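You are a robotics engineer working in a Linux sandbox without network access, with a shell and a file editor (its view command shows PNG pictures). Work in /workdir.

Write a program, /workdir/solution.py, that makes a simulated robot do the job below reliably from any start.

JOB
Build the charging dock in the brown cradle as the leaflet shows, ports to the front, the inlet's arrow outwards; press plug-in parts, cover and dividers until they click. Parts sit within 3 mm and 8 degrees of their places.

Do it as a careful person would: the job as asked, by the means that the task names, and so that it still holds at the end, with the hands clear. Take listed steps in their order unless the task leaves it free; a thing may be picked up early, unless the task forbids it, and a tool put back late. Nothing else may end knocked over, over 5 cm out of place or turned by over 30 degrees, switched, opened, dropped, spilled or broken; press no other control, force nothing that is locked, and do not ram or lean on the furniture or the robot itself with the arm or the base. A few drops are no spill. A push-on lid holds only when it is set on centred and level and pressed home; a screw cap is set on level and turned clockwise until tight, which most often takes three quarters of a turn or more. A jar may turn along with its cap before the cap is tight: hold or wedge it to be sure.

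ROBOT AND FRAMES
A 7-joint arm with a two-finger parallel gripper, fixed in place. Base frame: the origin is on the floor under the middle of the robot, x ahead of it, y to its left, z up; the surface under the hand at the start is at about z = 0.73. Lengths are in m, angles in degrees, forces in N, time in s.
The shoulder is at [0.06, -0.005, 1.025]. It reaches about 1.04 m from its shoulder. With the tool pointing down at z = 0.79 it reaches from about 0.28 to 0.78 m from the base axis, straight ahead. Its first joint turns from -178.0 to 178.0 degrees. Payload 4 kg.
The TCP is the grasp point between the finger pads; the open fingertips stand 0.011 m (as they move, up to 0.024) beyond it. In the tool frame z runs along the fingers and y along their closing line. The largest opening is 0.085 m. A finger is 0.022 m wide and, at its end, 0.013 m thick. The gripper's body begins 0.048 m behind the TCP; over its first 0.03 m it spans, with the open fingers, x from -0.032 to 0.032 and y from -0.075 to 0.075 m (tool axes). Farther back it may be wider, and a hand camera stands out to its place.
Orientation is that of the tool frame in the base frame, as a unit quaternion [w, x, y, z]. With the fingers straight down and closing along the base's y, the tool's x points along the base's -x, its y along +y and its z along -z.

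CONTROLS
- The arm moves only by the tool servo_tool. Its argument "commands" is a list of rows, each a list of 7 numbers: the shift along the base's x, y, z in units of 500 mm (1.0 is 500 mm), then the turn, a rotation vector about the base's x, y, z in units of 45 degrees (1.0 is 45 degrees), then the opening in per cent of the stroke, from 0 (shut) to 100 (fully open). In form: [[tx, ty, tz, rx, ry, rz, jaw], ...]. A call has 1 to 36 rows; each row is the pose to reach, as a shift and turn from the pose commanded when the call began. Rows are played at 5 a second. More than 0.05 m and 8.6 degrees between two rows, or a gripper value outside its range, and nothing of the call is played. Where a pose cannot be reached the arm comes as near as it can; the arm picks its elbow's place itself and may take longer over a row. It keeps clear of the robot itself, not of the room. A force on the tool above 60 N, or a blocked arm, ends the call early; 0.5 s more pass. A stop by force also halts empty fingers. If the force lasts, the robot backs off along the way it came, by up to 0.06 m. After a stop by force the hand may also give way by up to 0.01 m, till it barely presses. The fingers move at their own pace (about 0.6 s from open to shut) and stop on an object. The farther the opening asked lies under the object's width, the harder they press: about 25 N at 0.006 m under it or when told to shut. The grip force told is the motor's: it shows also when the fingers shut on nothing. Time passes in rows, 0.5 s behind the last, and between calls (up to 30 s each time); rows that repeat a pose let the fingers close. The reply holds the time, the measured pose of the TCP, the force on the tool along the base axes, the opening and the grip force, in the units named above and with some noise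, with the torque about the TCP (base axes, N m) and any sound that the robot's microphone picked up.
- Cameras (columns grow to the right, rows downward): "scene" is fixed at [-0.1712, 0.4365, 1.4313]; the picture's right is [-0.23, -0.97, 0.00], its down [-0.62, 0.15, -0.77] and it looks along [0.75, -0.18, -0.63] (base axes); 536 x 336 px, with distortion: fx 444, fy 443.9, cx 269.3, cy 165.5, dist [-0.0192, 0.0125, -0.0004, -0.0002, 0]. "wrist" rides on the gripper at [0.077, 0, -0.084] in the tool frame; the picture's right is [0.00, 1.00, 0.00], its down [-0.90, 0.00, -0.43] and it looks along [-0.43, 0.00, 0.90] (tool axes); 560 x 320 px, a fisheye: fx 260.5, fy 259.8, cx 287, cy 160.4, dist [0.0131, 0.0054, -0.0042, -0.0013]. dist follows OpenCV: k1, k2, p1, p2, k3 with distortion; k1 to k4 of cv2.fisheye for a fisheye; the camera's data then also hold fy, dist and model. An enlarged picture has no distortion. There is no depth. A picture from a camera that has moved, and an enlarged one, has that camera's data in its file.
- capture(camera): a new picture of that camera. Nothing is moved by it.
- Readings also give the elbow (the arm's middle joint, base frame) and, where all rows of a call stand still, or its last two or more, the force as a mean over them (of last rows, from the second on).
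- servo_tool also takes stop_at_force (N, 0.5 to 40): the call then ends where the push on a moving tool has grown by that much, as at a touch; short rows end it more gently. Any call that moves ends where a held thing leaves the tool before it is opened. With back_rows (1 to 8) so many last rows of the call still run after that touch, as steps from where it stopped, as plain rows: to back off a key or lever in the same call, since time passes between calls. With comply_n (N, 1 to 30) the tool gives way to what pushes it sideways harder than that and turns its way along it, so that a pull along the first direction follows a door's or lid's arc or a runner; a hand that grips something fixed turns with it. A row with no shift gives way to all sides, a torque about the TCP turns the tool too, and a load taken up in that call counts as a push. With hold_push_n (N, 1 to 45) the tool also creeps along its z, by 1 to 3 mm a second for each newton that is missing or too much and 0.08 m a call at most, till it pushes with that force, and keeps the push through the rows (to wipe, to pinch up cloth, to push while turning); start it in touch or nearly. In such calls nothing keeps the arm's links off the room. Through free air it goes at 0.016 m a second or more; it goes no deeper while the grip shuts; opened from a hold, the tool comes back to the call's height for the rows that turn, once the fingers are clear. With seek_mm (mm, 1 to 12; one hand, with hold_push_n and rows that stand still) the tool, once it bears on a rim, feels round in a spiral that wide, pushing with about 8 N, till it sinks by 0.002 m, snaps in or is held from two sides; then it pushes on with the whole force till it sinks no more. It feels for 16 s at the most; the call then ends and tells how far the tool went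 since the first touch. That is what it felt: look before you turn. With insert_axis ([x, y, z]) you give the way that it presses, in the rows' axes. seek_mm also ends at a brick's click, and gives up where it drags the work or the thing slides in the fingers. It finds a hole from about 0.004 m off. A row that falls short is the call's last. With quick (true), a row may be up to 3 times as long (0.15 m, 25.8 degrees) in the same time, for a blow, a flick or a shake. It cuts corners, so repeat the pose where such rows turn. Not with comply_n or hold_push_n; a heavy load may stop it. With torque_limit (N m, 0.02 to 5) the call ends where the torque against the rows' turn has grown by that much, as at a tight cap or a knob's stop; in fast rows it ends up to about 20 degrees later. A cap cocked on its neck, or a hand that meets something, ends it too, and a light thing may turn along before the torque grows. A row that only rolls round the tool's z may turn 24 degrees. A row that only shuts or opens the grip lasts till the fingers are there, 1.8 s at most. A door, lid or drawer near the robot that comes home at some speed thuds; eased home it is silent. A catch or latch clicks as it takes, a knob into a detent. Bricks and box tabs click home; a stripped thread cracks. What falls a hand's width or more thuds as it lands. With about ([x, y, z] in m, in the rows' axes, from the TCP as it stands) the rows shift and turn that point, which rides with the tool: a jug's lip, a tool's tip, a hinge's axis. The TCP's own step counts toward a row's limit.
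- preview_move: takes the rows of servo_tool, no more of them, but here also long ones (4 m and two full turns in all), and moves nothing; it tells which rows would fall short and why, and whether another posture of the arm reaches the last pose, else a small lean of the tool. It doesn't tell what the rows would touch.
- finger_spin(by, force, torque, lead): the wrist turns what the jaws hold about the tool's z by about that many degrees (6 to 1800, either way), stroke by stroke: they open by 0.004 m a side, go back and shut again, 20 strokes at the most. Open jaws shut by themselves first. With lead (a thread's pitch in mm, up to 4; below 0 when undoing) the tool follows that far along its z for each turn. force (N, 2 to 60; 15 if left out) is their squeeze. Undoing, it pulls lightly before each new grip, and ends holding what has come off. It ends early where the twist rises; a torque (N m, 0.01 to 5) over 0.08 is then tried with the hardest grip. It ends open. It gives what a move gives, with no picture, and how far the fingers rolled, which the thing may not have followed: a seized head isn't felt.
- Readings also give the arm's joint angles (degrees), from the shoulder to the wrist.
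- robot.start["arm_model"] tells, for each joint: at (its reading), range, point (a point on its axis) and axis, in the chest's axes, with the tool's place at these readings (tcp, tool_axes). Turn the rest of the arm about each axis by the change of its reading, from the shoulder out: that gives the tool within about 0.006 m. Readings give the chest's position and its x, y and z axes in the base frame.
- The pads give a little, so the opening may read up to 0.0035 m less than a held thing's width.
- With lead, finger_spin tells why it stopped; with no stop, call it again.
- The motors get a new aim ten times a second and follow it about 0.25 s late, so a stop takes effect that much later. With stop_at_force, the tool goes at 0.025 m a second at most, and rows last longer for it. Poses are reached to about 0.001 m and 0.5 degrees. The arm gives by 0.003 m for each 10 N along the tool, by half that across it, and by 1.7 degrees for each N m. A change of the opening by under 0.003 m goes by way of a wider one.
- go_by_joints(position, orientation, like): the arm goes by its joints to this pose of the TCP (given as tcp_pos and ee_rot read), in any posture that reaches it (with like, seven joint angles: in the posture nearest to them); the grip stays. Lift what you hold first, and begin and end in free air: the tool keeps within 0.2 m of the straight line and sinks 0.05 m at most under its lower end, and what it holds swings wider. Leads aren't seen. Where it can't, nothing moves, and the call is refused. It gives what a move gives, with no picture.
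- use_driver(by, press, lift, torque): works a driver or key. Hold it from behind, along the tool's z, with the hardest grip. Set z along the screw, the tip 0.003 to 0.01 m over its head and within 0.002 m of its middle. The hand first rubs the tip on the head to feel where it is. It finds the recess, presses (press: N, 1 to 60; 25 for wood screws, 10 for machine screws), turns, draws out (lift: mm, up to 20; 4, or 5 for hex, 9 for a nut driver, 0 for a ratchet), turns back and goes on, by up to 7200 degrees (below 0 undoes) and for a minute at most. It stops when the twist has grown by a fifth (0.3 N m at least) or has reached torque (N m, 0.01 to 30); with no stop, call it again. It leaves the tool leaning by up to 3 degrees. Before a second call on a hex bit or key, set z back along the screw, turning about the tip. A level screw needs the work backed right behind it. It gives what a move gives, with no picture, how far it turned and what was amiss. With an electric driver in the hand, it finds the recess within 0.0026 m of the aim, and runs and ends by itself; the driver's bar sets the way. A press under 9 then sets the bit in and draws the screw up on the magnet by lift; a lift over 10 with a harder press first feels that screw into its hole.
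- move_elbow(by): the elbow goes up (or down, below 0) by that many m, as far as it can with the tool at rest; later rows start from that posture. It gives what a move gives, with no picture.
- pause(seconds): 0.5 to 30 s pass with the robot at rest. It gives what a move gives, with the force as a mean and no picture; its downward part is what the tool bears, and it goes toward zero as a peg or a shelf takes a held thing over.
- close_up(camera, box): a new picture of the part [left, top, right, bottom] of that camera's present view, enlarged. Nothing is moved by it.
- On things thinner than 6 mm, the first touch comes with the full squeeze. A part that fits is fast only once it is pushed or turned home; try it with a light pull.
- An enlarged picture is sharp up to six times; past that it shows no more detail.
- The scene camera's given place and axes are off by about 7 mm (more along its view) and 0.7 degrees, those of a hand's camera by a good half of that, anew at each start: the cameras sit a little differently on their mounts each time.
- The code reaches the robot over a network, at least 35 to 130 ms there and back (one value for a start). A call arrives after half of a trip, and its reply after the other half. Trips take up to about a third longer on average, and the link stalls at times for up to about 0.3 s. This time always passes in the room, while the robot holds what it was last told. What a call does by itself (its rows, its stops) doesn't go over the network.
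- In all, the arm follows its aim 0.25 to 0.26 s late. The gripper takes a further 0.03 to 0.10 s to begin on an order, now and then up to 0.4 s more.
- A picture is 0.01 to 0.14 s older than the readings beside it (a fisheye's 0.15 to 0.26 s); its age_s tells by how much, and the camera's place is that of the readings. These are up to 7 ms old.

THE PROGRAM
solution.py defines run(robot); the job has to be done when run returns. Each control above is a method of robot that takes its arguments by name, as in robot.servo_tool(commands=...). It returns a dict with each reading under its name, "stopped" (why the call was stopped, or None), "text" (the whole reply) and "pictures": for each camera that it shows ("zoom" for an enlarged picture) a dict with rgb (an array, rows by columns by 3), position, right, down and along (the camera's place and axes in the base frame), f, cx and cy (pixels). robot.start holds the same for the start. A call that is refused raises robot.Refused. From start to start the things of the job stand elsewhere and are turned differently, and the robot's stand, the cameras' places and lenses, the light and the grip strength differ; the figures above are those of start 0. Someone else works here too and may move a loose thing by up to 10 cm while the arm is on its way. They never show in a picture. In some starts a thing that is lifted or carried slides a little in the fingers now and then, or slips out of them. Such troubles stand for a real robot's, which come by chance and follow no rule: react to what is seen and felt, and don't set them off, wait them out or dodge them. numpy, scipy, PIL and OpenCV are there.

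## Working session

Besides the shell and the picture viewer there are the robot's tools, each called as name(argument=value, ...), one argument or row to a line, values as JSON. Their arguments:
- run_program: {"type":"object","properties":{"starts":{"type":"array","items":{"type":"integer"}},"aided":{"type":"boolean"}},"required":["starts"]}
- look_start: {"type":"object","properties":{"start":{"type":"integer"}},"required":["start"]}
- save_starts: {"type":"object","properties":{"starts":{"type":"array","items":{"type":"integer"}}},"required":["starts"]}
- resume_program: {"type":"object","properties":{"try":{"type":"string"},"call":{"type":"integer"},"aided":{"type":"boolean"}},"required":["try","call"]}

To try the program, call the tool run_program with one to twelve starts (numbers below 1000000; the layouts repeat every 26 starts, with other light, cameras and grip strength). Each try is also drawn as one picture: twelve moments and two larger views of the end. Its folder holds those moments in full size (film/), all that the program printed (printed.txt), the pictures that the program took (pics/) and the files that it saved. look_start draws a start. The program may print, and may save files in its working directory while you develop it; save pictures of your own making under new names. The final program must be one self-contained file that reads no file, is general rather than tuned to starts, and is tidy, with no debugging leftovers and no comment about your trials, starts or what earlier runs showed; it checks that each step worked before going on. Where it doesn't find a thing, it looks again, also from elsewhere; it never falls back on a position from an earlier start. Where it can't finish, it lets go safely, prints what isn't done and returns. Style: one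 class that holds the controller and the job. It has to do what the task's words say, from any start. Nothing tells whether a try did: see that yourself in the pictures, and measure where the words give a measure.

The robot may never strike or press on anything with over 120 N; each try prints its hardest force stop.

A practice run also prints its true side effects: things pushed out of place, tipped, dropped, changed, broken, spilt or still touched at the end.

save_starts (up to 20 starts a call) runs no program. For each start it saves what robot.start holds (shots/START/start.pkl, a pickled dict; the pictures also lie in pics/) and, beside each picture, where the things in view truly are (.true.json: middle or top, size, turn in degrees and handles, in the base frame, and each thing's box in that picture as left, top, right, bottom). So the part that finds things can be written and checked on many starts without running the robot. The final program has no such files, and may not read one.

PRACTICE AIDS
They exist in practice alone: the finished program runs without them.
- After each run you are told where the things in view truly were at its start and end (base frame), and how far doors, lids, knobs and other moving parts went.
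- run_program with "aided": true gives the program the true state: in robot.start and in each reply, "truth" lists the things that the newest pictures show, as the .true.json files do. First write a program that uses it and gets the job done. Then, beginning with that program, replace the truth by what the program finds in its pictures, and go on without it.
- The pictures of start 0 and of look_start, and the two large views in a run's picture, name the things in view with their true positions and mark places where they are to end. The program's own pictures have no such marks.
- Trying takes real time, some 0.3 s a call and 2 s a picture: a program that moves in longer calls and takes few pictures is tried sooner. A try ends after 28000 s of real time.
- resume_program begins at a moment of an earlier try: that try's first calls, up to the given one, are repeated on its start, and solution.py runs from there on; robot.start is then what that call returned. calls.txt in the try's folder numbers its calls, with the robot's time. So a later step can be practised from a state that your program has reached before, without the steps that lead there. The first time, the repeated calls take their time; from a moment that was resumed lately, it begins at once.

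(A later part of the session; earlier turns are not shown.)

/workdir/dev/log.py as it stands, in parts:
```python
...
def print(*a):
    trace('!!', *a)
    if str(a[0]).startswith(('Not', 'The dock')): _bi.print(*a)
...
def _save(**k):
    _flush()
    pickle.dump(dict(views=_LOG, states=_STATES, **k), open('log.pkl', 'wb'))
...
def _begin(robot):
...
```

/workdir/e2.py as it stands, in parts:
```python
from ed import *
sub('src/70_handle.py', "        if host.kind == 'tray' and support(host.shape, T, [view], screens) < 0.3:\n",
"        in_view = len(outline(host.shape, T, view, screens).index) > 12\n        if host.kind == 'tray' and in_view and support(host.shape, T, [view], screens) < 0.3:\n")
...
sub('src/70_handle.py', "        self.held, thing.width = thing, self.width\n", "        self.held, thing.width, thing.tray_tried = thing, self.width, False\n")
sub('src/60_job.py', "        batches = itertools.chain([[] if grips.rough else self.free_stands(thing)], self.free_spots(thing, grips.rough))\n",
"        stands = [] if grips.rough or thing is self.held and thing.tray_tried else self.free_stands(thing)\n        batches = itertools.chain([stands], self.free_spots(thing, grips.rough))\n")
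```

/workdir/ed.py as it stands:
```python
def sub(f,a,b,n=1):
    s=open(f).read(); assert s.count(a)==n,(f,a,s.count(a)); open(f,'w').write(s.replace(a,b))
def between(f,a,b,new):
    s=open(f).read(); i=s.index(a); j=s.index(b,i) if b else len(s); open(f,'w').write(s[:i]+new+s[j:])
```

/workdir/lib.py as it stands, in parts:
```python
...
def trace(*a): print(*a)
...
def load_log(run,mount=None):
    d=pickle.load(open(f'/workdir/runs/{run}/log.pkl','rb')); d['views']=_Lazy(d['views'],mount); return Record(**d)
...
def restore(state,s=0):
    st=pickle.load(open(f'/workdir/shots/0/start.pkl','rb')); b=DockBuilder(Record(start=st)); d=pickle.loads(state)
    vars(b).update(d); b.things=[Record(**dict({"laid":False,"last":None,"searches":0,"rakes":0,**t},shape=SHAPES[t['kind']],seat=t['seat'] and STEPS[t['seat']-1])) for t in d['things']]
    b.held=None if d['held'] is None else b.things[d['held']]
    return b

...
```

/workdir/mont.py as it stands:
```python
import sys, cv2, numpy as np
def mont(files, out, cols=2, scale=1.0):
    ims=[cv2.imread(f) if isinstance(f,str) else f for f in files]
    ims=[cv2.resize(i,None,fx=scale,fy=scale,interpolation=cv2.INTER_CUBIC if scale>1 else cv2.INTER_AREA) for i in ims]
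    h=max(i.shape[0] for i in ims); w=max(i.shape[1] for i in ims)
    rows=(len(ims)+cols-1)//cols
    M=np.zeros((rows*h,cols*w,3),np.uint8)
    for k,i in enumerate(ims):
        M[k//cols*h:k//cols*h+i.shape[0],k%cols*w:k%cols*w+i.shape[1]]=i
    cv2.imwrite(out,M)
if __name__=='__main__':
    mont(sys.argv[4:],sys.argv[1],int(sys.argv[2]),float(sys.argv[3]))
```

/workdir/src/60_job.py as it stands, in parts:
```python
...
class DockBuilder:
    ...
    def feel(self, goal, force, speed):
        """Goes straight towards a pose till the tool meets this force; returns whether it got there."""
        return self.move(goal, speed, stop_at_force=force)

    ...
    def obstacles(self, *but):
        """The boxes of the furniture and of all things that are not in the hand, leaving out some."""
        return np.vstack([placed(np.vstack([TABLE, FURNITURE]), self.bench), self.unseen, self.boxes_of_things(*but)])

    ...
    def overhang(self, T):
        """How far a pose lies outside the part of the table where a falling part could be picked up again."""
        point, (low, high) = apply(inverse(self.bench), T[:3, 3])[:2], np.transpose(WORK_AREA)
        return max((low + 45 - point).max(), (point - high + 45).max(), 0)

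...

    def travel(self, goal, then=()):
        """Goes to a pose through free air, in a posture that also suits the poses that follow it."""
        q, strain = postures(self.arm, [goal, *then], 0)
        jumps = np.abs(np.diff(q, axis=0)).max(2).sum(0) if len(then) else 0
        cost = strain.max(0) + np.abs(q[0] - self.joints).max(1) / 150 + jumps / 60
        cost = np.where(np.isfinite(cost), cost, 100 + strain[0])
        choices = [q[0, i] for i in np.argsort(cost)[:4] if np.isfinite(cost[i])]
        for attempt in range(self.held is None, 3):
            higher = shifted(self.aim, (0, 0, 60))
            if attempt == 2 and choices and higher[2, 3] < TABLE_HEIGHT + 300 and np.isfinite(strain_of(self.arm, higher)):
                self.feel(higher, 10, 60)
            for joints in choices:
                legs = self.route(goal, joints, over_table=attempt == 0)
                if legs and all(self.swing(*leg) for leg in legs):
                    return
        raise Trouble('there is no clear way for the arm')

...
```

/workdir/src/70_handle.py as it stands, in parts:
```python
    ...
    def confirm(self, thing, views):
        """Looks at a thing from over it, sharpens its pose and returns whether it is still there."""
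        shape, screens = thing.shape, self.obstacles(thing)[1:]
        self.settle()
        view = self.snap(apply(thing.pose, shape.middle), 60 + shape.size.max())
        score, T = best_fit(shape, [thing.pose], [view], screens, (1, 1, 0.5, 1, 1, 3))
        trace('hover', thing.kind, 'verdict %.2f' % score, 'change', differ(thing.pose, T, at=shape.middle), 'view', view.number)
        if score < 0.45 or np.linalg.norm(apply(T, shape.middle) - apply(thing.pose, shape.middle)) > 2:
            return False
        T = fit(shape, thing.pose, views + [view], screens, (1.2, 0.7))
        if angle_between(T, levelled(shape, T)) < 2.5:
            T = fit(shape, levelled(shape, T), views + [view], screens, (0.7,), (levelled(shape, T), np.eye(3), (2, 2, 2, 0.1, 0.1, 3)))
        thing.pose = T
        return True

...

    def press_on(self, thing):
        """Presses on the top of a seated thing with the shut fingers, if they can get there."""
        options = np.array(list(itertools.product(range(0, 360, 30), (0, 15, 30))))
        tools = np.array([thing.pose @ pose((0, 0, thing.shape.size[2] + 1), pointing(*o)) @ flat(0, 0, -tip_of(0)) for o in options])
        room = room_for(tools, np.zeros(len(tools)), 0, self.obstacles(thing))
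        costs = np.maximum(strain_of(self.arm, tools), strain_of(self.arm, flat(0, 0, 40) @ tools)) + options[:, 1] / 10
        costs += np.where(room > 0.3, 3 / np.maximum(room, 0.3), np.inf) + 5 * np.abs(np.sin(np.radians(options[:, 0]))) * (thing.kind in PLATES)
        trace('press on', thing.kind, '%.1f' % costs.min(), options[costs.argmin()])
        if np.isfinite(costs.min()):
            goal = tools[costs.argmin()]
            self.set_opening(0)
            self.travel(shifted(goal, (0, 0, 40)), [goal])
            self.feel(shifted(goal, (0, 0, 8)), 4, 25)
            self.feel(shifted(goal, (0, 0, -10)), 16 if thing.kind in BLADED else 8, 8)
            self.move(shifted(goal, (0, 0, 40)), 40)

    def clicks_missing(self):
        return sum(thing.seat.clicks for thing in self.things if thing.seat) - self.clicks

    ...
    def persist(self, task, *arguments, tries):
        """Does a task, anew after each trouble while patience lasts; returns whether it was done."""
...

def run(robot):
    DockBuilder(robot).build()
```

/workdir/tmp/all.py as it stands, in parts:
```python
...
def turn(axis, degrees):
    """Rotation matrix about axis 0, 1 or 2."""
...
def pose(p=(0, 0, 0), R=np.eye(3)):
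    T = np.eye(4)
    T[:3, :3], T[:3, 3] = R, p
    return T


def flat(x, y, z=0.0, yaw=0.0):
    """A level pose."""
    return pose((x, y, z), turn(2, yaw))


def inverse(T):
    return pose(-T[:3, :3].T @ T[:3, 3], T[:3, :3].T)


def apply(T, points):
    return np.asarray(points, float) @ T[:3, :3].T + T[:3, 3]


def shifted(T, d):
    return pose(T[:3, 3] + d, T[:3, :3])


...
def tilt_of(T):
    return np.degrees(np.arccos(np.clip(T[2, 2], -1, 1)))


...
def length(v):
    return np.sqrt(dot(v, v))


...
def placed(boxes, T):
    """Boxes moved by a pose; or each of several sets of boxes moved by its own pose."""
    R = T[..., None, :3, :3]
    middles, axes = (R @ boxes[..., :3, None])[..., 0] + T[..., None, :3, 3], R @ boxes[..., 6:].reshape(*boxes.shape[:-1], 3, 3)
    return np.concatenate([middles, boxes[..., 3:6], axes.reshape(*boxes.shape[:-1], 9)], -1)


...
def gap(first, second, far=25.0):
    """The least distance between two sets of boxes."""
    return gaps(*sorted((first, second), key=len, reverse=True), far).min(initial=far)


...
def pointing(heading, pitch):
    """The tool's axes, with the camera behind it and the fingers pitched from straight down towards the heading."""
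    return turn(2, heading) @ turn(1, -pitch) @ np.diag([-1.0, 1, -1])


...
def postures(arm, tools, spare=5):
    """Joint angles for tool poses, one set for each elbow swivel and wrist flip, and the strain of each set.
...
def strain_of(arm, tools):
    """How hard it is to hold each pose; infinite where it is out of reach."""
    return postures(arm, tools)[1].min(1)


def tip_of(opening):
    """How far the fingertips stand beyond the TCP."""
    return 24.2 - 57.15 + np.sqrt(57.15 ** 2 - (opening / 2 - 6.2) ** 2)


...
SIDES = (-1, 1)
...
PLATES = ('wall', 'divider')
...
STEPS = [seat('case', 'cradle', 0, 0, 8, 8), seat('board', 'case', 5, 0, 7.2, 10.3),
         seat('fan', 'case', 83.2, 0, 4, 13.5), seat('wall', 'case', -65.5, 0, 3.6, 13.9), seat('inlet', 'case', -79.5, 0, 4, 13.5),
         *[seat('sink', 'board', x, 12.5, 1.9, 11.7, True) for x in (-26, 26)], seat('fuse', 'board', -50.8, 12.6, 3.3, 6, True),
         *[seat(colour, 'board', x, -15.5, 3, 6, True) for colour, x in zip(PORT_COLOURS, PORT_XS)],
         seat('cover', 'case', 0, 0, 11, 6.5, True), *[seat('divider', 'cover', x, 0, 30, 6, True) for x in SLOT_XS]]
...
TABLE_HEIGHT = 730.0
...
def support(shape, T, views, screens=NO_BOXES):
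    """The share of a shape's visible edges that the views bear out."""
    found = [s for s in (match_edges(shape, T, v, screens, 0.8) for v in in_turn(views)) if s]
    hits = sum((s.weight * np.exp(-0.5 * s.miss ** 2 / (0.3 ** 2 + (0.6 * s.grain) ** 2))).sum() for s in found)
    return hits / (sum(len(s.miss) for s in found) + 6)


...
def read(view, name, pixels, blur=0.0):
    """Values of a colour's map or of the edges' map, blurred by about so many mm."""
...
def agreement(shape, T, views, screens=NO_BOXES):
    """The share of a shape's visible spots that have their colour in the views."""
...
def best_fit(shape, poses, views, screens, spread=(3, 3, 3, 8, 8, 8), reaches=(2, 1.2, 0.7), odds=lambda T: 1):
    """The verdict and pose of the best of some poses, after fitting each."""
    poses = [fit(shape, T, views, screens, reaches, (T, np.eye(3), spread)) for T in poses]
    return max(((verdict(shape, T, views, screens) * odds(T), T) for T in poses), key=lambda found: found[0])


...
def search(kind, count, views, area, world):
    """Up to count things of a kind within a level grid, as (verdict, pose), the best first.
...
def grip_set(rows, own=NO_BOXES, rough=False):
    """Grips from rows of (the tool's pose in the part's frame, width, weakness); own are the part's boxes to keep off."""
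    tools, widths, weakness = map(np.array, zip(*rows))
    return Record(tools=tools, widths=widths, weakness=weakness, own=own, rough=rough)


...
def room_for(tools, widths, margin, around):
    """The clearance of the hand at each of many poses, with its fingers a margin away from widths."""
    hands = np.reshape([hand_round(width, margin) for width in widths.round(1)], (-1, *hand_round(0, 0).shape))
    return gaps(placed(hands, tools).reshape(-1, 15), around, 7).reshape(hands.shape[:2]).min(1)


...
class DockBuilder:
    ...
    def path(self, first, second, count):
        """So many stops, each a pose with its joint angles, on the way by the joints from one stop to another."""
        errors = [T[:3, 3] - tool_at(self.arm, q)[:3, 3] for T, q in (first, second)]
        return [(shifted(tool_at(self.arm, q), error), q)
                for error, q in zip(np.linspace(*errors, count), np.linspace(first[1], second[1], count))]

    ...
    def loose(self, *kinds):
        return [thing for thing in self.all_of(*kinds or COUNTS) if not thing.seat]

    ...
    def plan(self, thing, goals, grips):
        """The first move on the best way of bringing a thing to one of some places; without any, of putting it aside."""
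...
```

View /workdir/tmp/a.png

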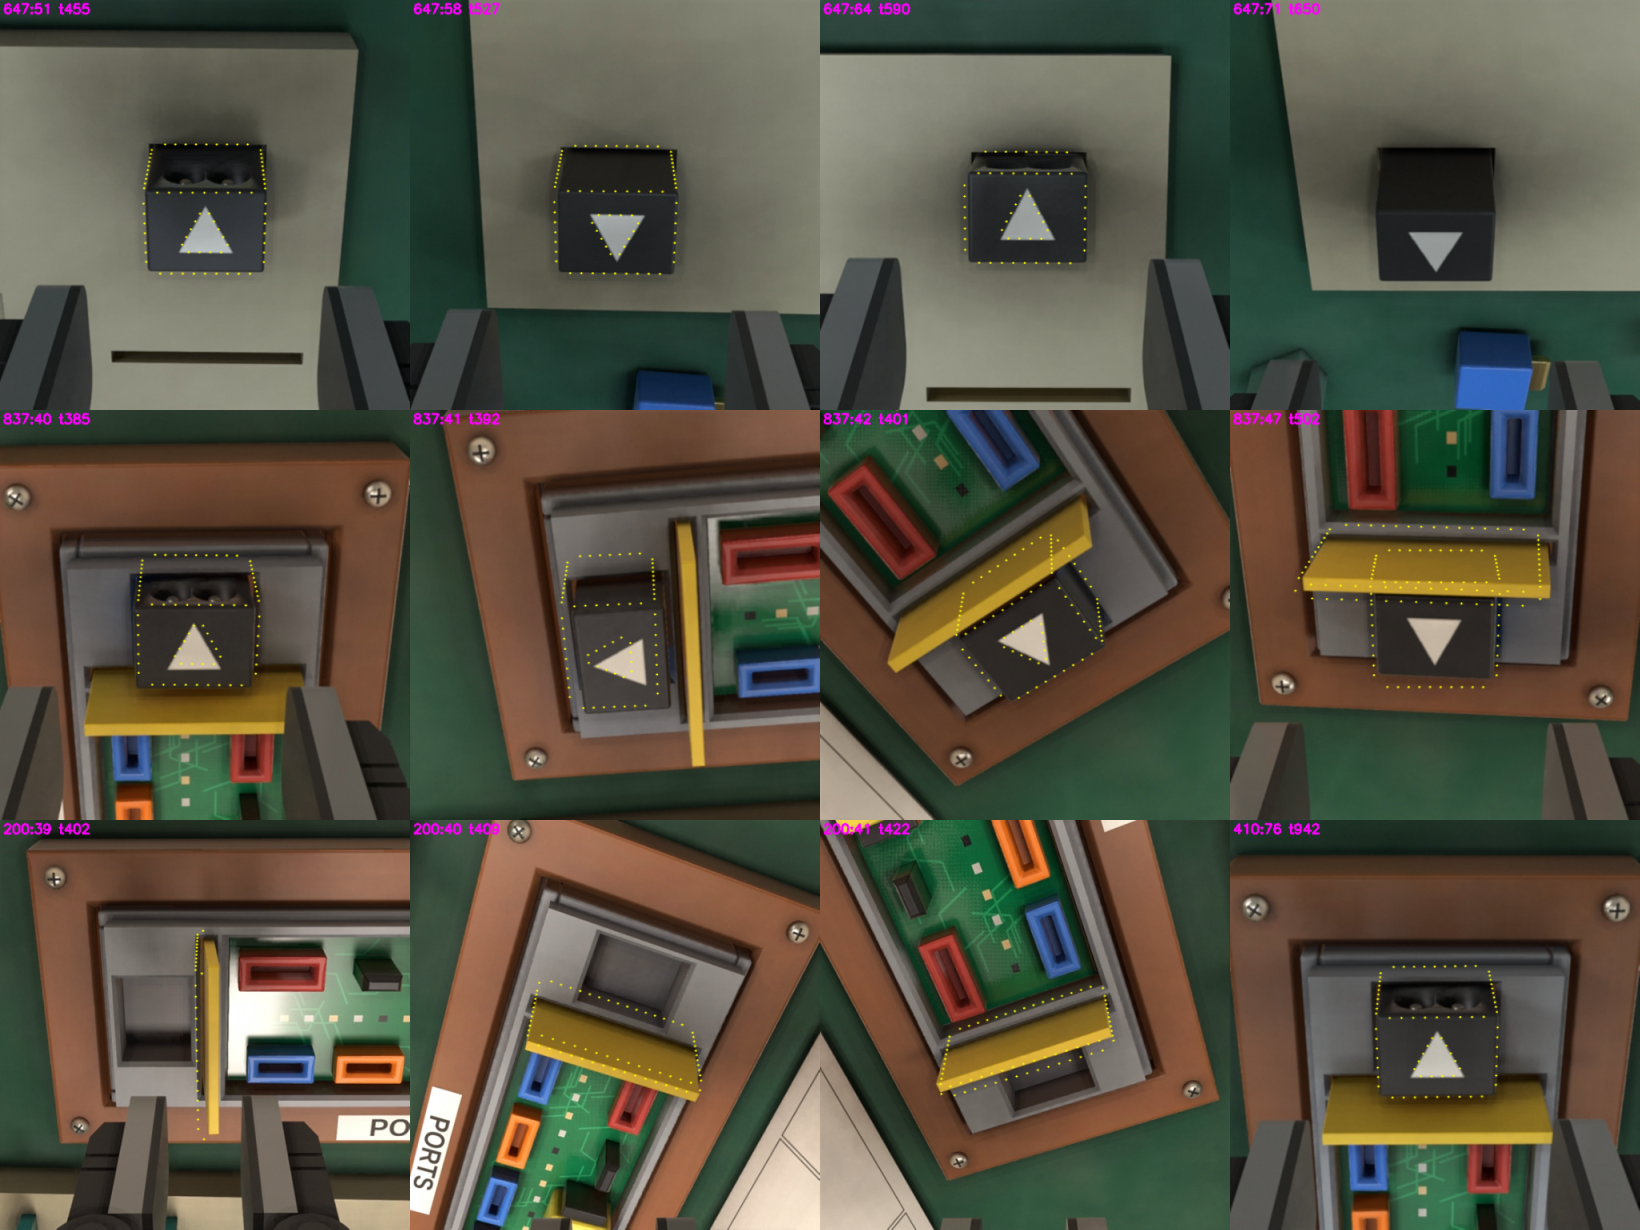

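```bash
cd /workdir && cp -r src tmp/src_v9 && cat > e3.py <<'EOF'
from ed import *
between('src/70_handle.py', "    def press_on(self, thing):", "        if np.isfinite(costs.min()):", '''    def press_on(self, thing):
        """Presses on the top of a seated thing with the shut fingers, if they can get there; a plate bears no lean across it."""
        if thing.kind in PLATES:
            axes = [turn(0, lean) @ pointing(heading, 0) for heading in (0, 180) for lean in range(-30, 31, 6)]
        else:
            axes = [pointing(heading, lean) for heading in range(0, 360, 30) for lean in (0, 15, 30)]
        axes = getattr(self, 'force_axes', axes)  #dev
        tools = np.array([thing.pose @ pose((0, 0, thing.shape.size[2] + 1), R) @ flat(0, 0, -tip_of(0)) for R in axes])
        room = room_for(tools, np.zeros(len(tools)), 0, self.obstacles(thing))
        costs = np.maximum(strain_of(self.arm, tools), strain_of(self.arm, flat(0, 0, 40) @ tools))
        costs += np.where(room > 0.3, 3 / np.maximum(room, 0.3), np.inf) + [(180 - tilt_of(T)) / 10 for T in tools]
        trace('press on', thing.kind, '%.1f' % costs.min(), axes[costs.argmin()][:, 2])
''')
between('src/60_job.py', "    def travel(self, goal, then=()):", "        q, strain = postures(self.arm, [goal, *then], 0)", '''    def draw_away(self):
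        """Goes a short straight way to where the hand has more room."""
        load, around = self.load(), self.obstacles()

        def merit(way):
            stops = [shifted(self.aim, share * way) for share in (0, 0.3, 0.6, 1)]
            rooms = [gap(placed(load, T), around, 60) for T in stops]
            if min(rooms) < min(rooms[0], 10) - 0.5 or way[2] and stops[-1][2, 3] > TABLE_HEIGHT + 300:
                return -np.inf
            return rooms[-1] / 5 + way[2] / 30 - 2 * strain_of(self.arm, stops[1:]).max() - self.overhang(stops[-1]) / 10

        best = max((turn(2, heading) @ (aside, 0, up) for heading in range(0, 360, 30) for aside, up in ((0, 60), (30, 50), (55, 25), (60, 0))), key=merit)
        if np.isfinite(merit(best)):
            trace('draw away', best.round())
            self.feel(shifted(self.aim, best), 10, 60)

    def travel(self, goal, then=()):
        """Goes to a pose through free air, in a posture that also suits the poses that follow it."""
''')
sub('src/60_job.py', """        for attempt in range(self.held is None, 3):
            higher = shifted(self.aim, (0, 0, 60))
            if attempt == 2 and choices and higher[2, 3] < TABLE_HEIGHT + 300 and np.isfinite(strain_of(self.arm, higher)):
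                self.feel(higher, 10, 60)
""", """        for attempt in range(self.held is None, 4):
            if attempt > 1 and choices:
                self.draw_away()
""")
sub('src/70_handle.py', """        if score < 0.45 or np.linalg.norm(apply(T, shape.middle) - apply(thing.pose, shape.middle)) > 2:
""", """        faint = score < 0.45 and support(shape, T, [view], screens) < 0.65
        if faint or np.linalg.norm(apply(T, shape.middle) - apply(thing.pose, shape.middle)) > 2:
""")
EOF
python3 e3.py && cat > mkh.py <<'EOF'
import pickle,base64,json
S={}
for s in (200,541,1054):
    d=pickle.load(open(f'runs/036_start{s}/log.pkl','rb'))
    S[s]=base64.b64encode(d['states'][min(d['states'])]).decode()
    print(s, open(f'runs/036_start{s}/texts.txt').read(300).replace('\n',' | '))
open('dev/h.py','w').write('\nSTATES=%r\n'%S+r'''
def run(robot):
    global STATE
    case=[t for t in robot.start['truth'] if t['name']=='dock case'][0]['centre']
    STATE=STATES[min(((200,(0.151,0.631)),(541,(0.11,0.686)),(1054,(0.394,0.517))),key=lambda c:np.hypot(case[0]-c[1][0],case[1]-c[1][1]))[0]]
    b=_begin(robot)
    for step in (STEPS[0],STEPS[13],STEPS[17],STEPS[16]):
        if not b.persist(b.fit_part, step, tries=4): _bi.print('gave up'); return
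    ds=[t for t in b.things if t.kind=='divider' and t.seat]
    def press(t,label,axes=None):
        if axes: b.force_axes=axes
        c=b.clicks; b.persist(b.press_on,t,tries=1); vars(b).pop('force_axes',None); _bi.print(label,b.clicks-c,'missing',b.clicks_missing())
    for lean in (None,18,30):
        for t in ds:
            axes=lean and [turn(0,s*lean)@pointing(h,0) for h in (0,180) for s in SIDES]
            press(t,'rolled on latched %s'%lean,axes)
            press(t,'pitched',[pointing(h,15) for h in (0,180)])
            press(t,'rolled on popped %s'%lean,axes)
    _save()
''')
EOF
python3 mkh.py && ./build.sh log h
```

```text
200 #1 close_up {'camera': 'scene'}  |  0.98 times; it has an f, cx and cy of its own | #2 go_by_joints {'position': [0.4121492353606707, 0.5803712882190629, 0.8989572605465498], 'orientation': [-0.10995670702902693, 0.4959534664258104, 0.8590166020394092, 0.06348353440241351], 'like': [52.674738455781146, 
541 #1 close_up {'camera': 'scene'}  |  0.98 times; it has an f, cx and cy of its own | #2 go_by_joints {'position': [0.40514252145010576, 0.594085551507999, 0.903748617351738], 'orientation': [-0.014519943791826933, 0.7658489757535103, 0.6426235930922681, 0.017304195178175743], 'like': [59.442777204172394,
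1054 #1 close_up {'camera': 'scene'}  |  0.98 times; it has an f, cx and cy of its own | #2 go_by_joints {'position': [0.5514323374549653, 0.3442540345281761, 0.903748617351738], 'orientation': [-0.021226737774332143, 0.3419328719186986, 0.9394528445658934, 0.0077259007204309215], 'like': [33.73016861901256,
2322 solution.py
```

```bash
cd /workdir && cat > t85.py <<'EOF'
from lib import *
d=pickle.load(open('runs/036_start1265/log.pkl','rb'))
for dz in (0,-60):
    b=restore(d['states'][231]); thing=b.held
    def goto(T,*a):
        q,s=postures(b.arm,T,0); i=np.argmin(np.abs(q[0]-b.joints).max(1)+1e3*np.isinf(s[0])); b.joints=q[0,i]; b.tool=b.aim=T; return True
    b.feel=goto; goto(shifted(b.tool,(0,0,dz)))
    def swing(T,q): print('swing',T[:3,3].round(),q.round()); b.tool=b.aim=T; b.joints=q; return True
    b.swing=swing; b.reply={'t':0}
    grip=[(inverse(thing.in_hand),thing.width,0)]
    m=b.plan(thing,[],grip_set(grip)) or b.plan(thing,[],grip_set(grip,rough=True))
    goal=m.place.pose@inverse(thing.in_hand); above=shifted(goal,(0,0,34)); t=time.time()
    try: b.travel(above,[goal])
    except Trouble as e: print(e)
    print('time',time.time()-t)
EOF
python3 t85.py
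cat > t86.py <<'EOF'
from lib import *
import re
for run in sorted(glob.glob('runs/03[0156]_*')):
    run=os.path.basename(run); d=None
    for line in open(f'runs/{run}/trace.txt'):
        m=re.search(r'hover (\w+) verdict ([\d.]+) change \((\S+) (\S+) (\S+) .* view (\d+)',line)
        if m and float(m[2])<0.5:
            d=d or load_log(run); v=d.views[int(m[6])]; b=restore(v.log['state'])
            t=min((t for t in b.loose(m[1]) if t.pose is not None),key=lambda t:length(apply(t.pose,t.shape.middle)-v.log['point']))
            screens=b.obstacles(t)[1:]; score,T=best_fit(t.shape,[t.pose],[v],screens,(1,1,.5,1,1,3))
            print(run,m[1],m[2],'%.2f support %.2f agree %.2f'%(score,support(t.shape,T,[v],screens),agreement(t.shape,T,[v],screens)),m[3],m[4],m[5])
EOF
python3 t86.py
```

```text
draw away [-30.  52.   0.]
swing [794. 213. 935.] [ 25.  58.   0.  39.  24.  68. 117.]
swing [754. 102. 921.] [ 18.  55.   0.  47.  24.  72. 101.]
swing [715.  -8. 907.] [11. 54.  0. 52. 25. 76. 85.]
swing [ 675. -118.  892.] [ 1. 55.  0. 53. 26. 80. 70.]
swing [ 635. -228.  793.] [-9. 68. -0. 45. 27. 84. 54.]
time 6.021693706512451
draw away [-27.  48.  25.]
swing [779. 286. 960.] [ 30.  53.   0.  46.  24.  59. 130.]
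swing [ 559. -216.  917.] [-9. 48.  0. 65. 27. 84. 54.]
swing [ 635. -228.  793.] [-9. 68. -0. 45. 27. 84. 54.]
time 5.438840866088867
030_start24 blue 0.00 0.00 support 0.17 agree 0.22 0.1 -0.3 0.0
030_start24 blue 0.00 0.00 support 0.30 agree 0.29 -0.0 0.4 -0.0
030_start24 blue 0.30 0.30 support 0.63 agree 0.32 -0.2 -0.1 -0.1
030_start24 blue 0.30 0.30 support 0.62 agree 0.36 0.2 -0.0 -0.1
030_start25 board 0.00 0.00 support 0.09 agree 0.00 -0.0 -0.7 0.0
030_start28 case 0.13 0.14 support 0.07 agree 0.30 1.0 -0.7 -0.2
031_start56 case 0.27 0.27 support 0.14 agree 0.55 0.3 0.5 -0.5
031_start62 sink 0.00 0.02 support 0.01 agree 0.19 -0.0 0.0 -0.0
031_start66 sink 0.00 0.03 support 0.01 agree 0.20 -0.1 -0.2 -0.0
031_start76 board 0.00 0.00 support 0.24 agree 0.00 -0.0 -0.2 -0.2
031_start77 sink 0.46 0.87 support 0.86 agree 0.88 -0.4 -0.1 -0.0
035_start84 case 0.13 0.14 support 0.05 agree 0.37 -0.7 -0.0 0.0
035_start86 board 0.00 0.00 support 0.09 agree 0.00 -0.0 1.0 0.1
035_start90 blue 0.00 0.00 support 0.26 agree 0.45 0.0 0.1 -0.3
036_start647 inlet 0.36 0.36 support 0.84 agree 0.95 -0.2 0.3 -0.5
036_start647 inlet 0.19 0.20 support 0.82 agree 0.95 -0.3 -0.7 -0.8
036_start647 inlet 0.00 0.15 support 0.75 agree 0.95 -0.0 0.5 -0.2
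036_start837 inlet 0.00 0.00 support 0.50 agree 0.00 -0.3 0.7 -0.6
```

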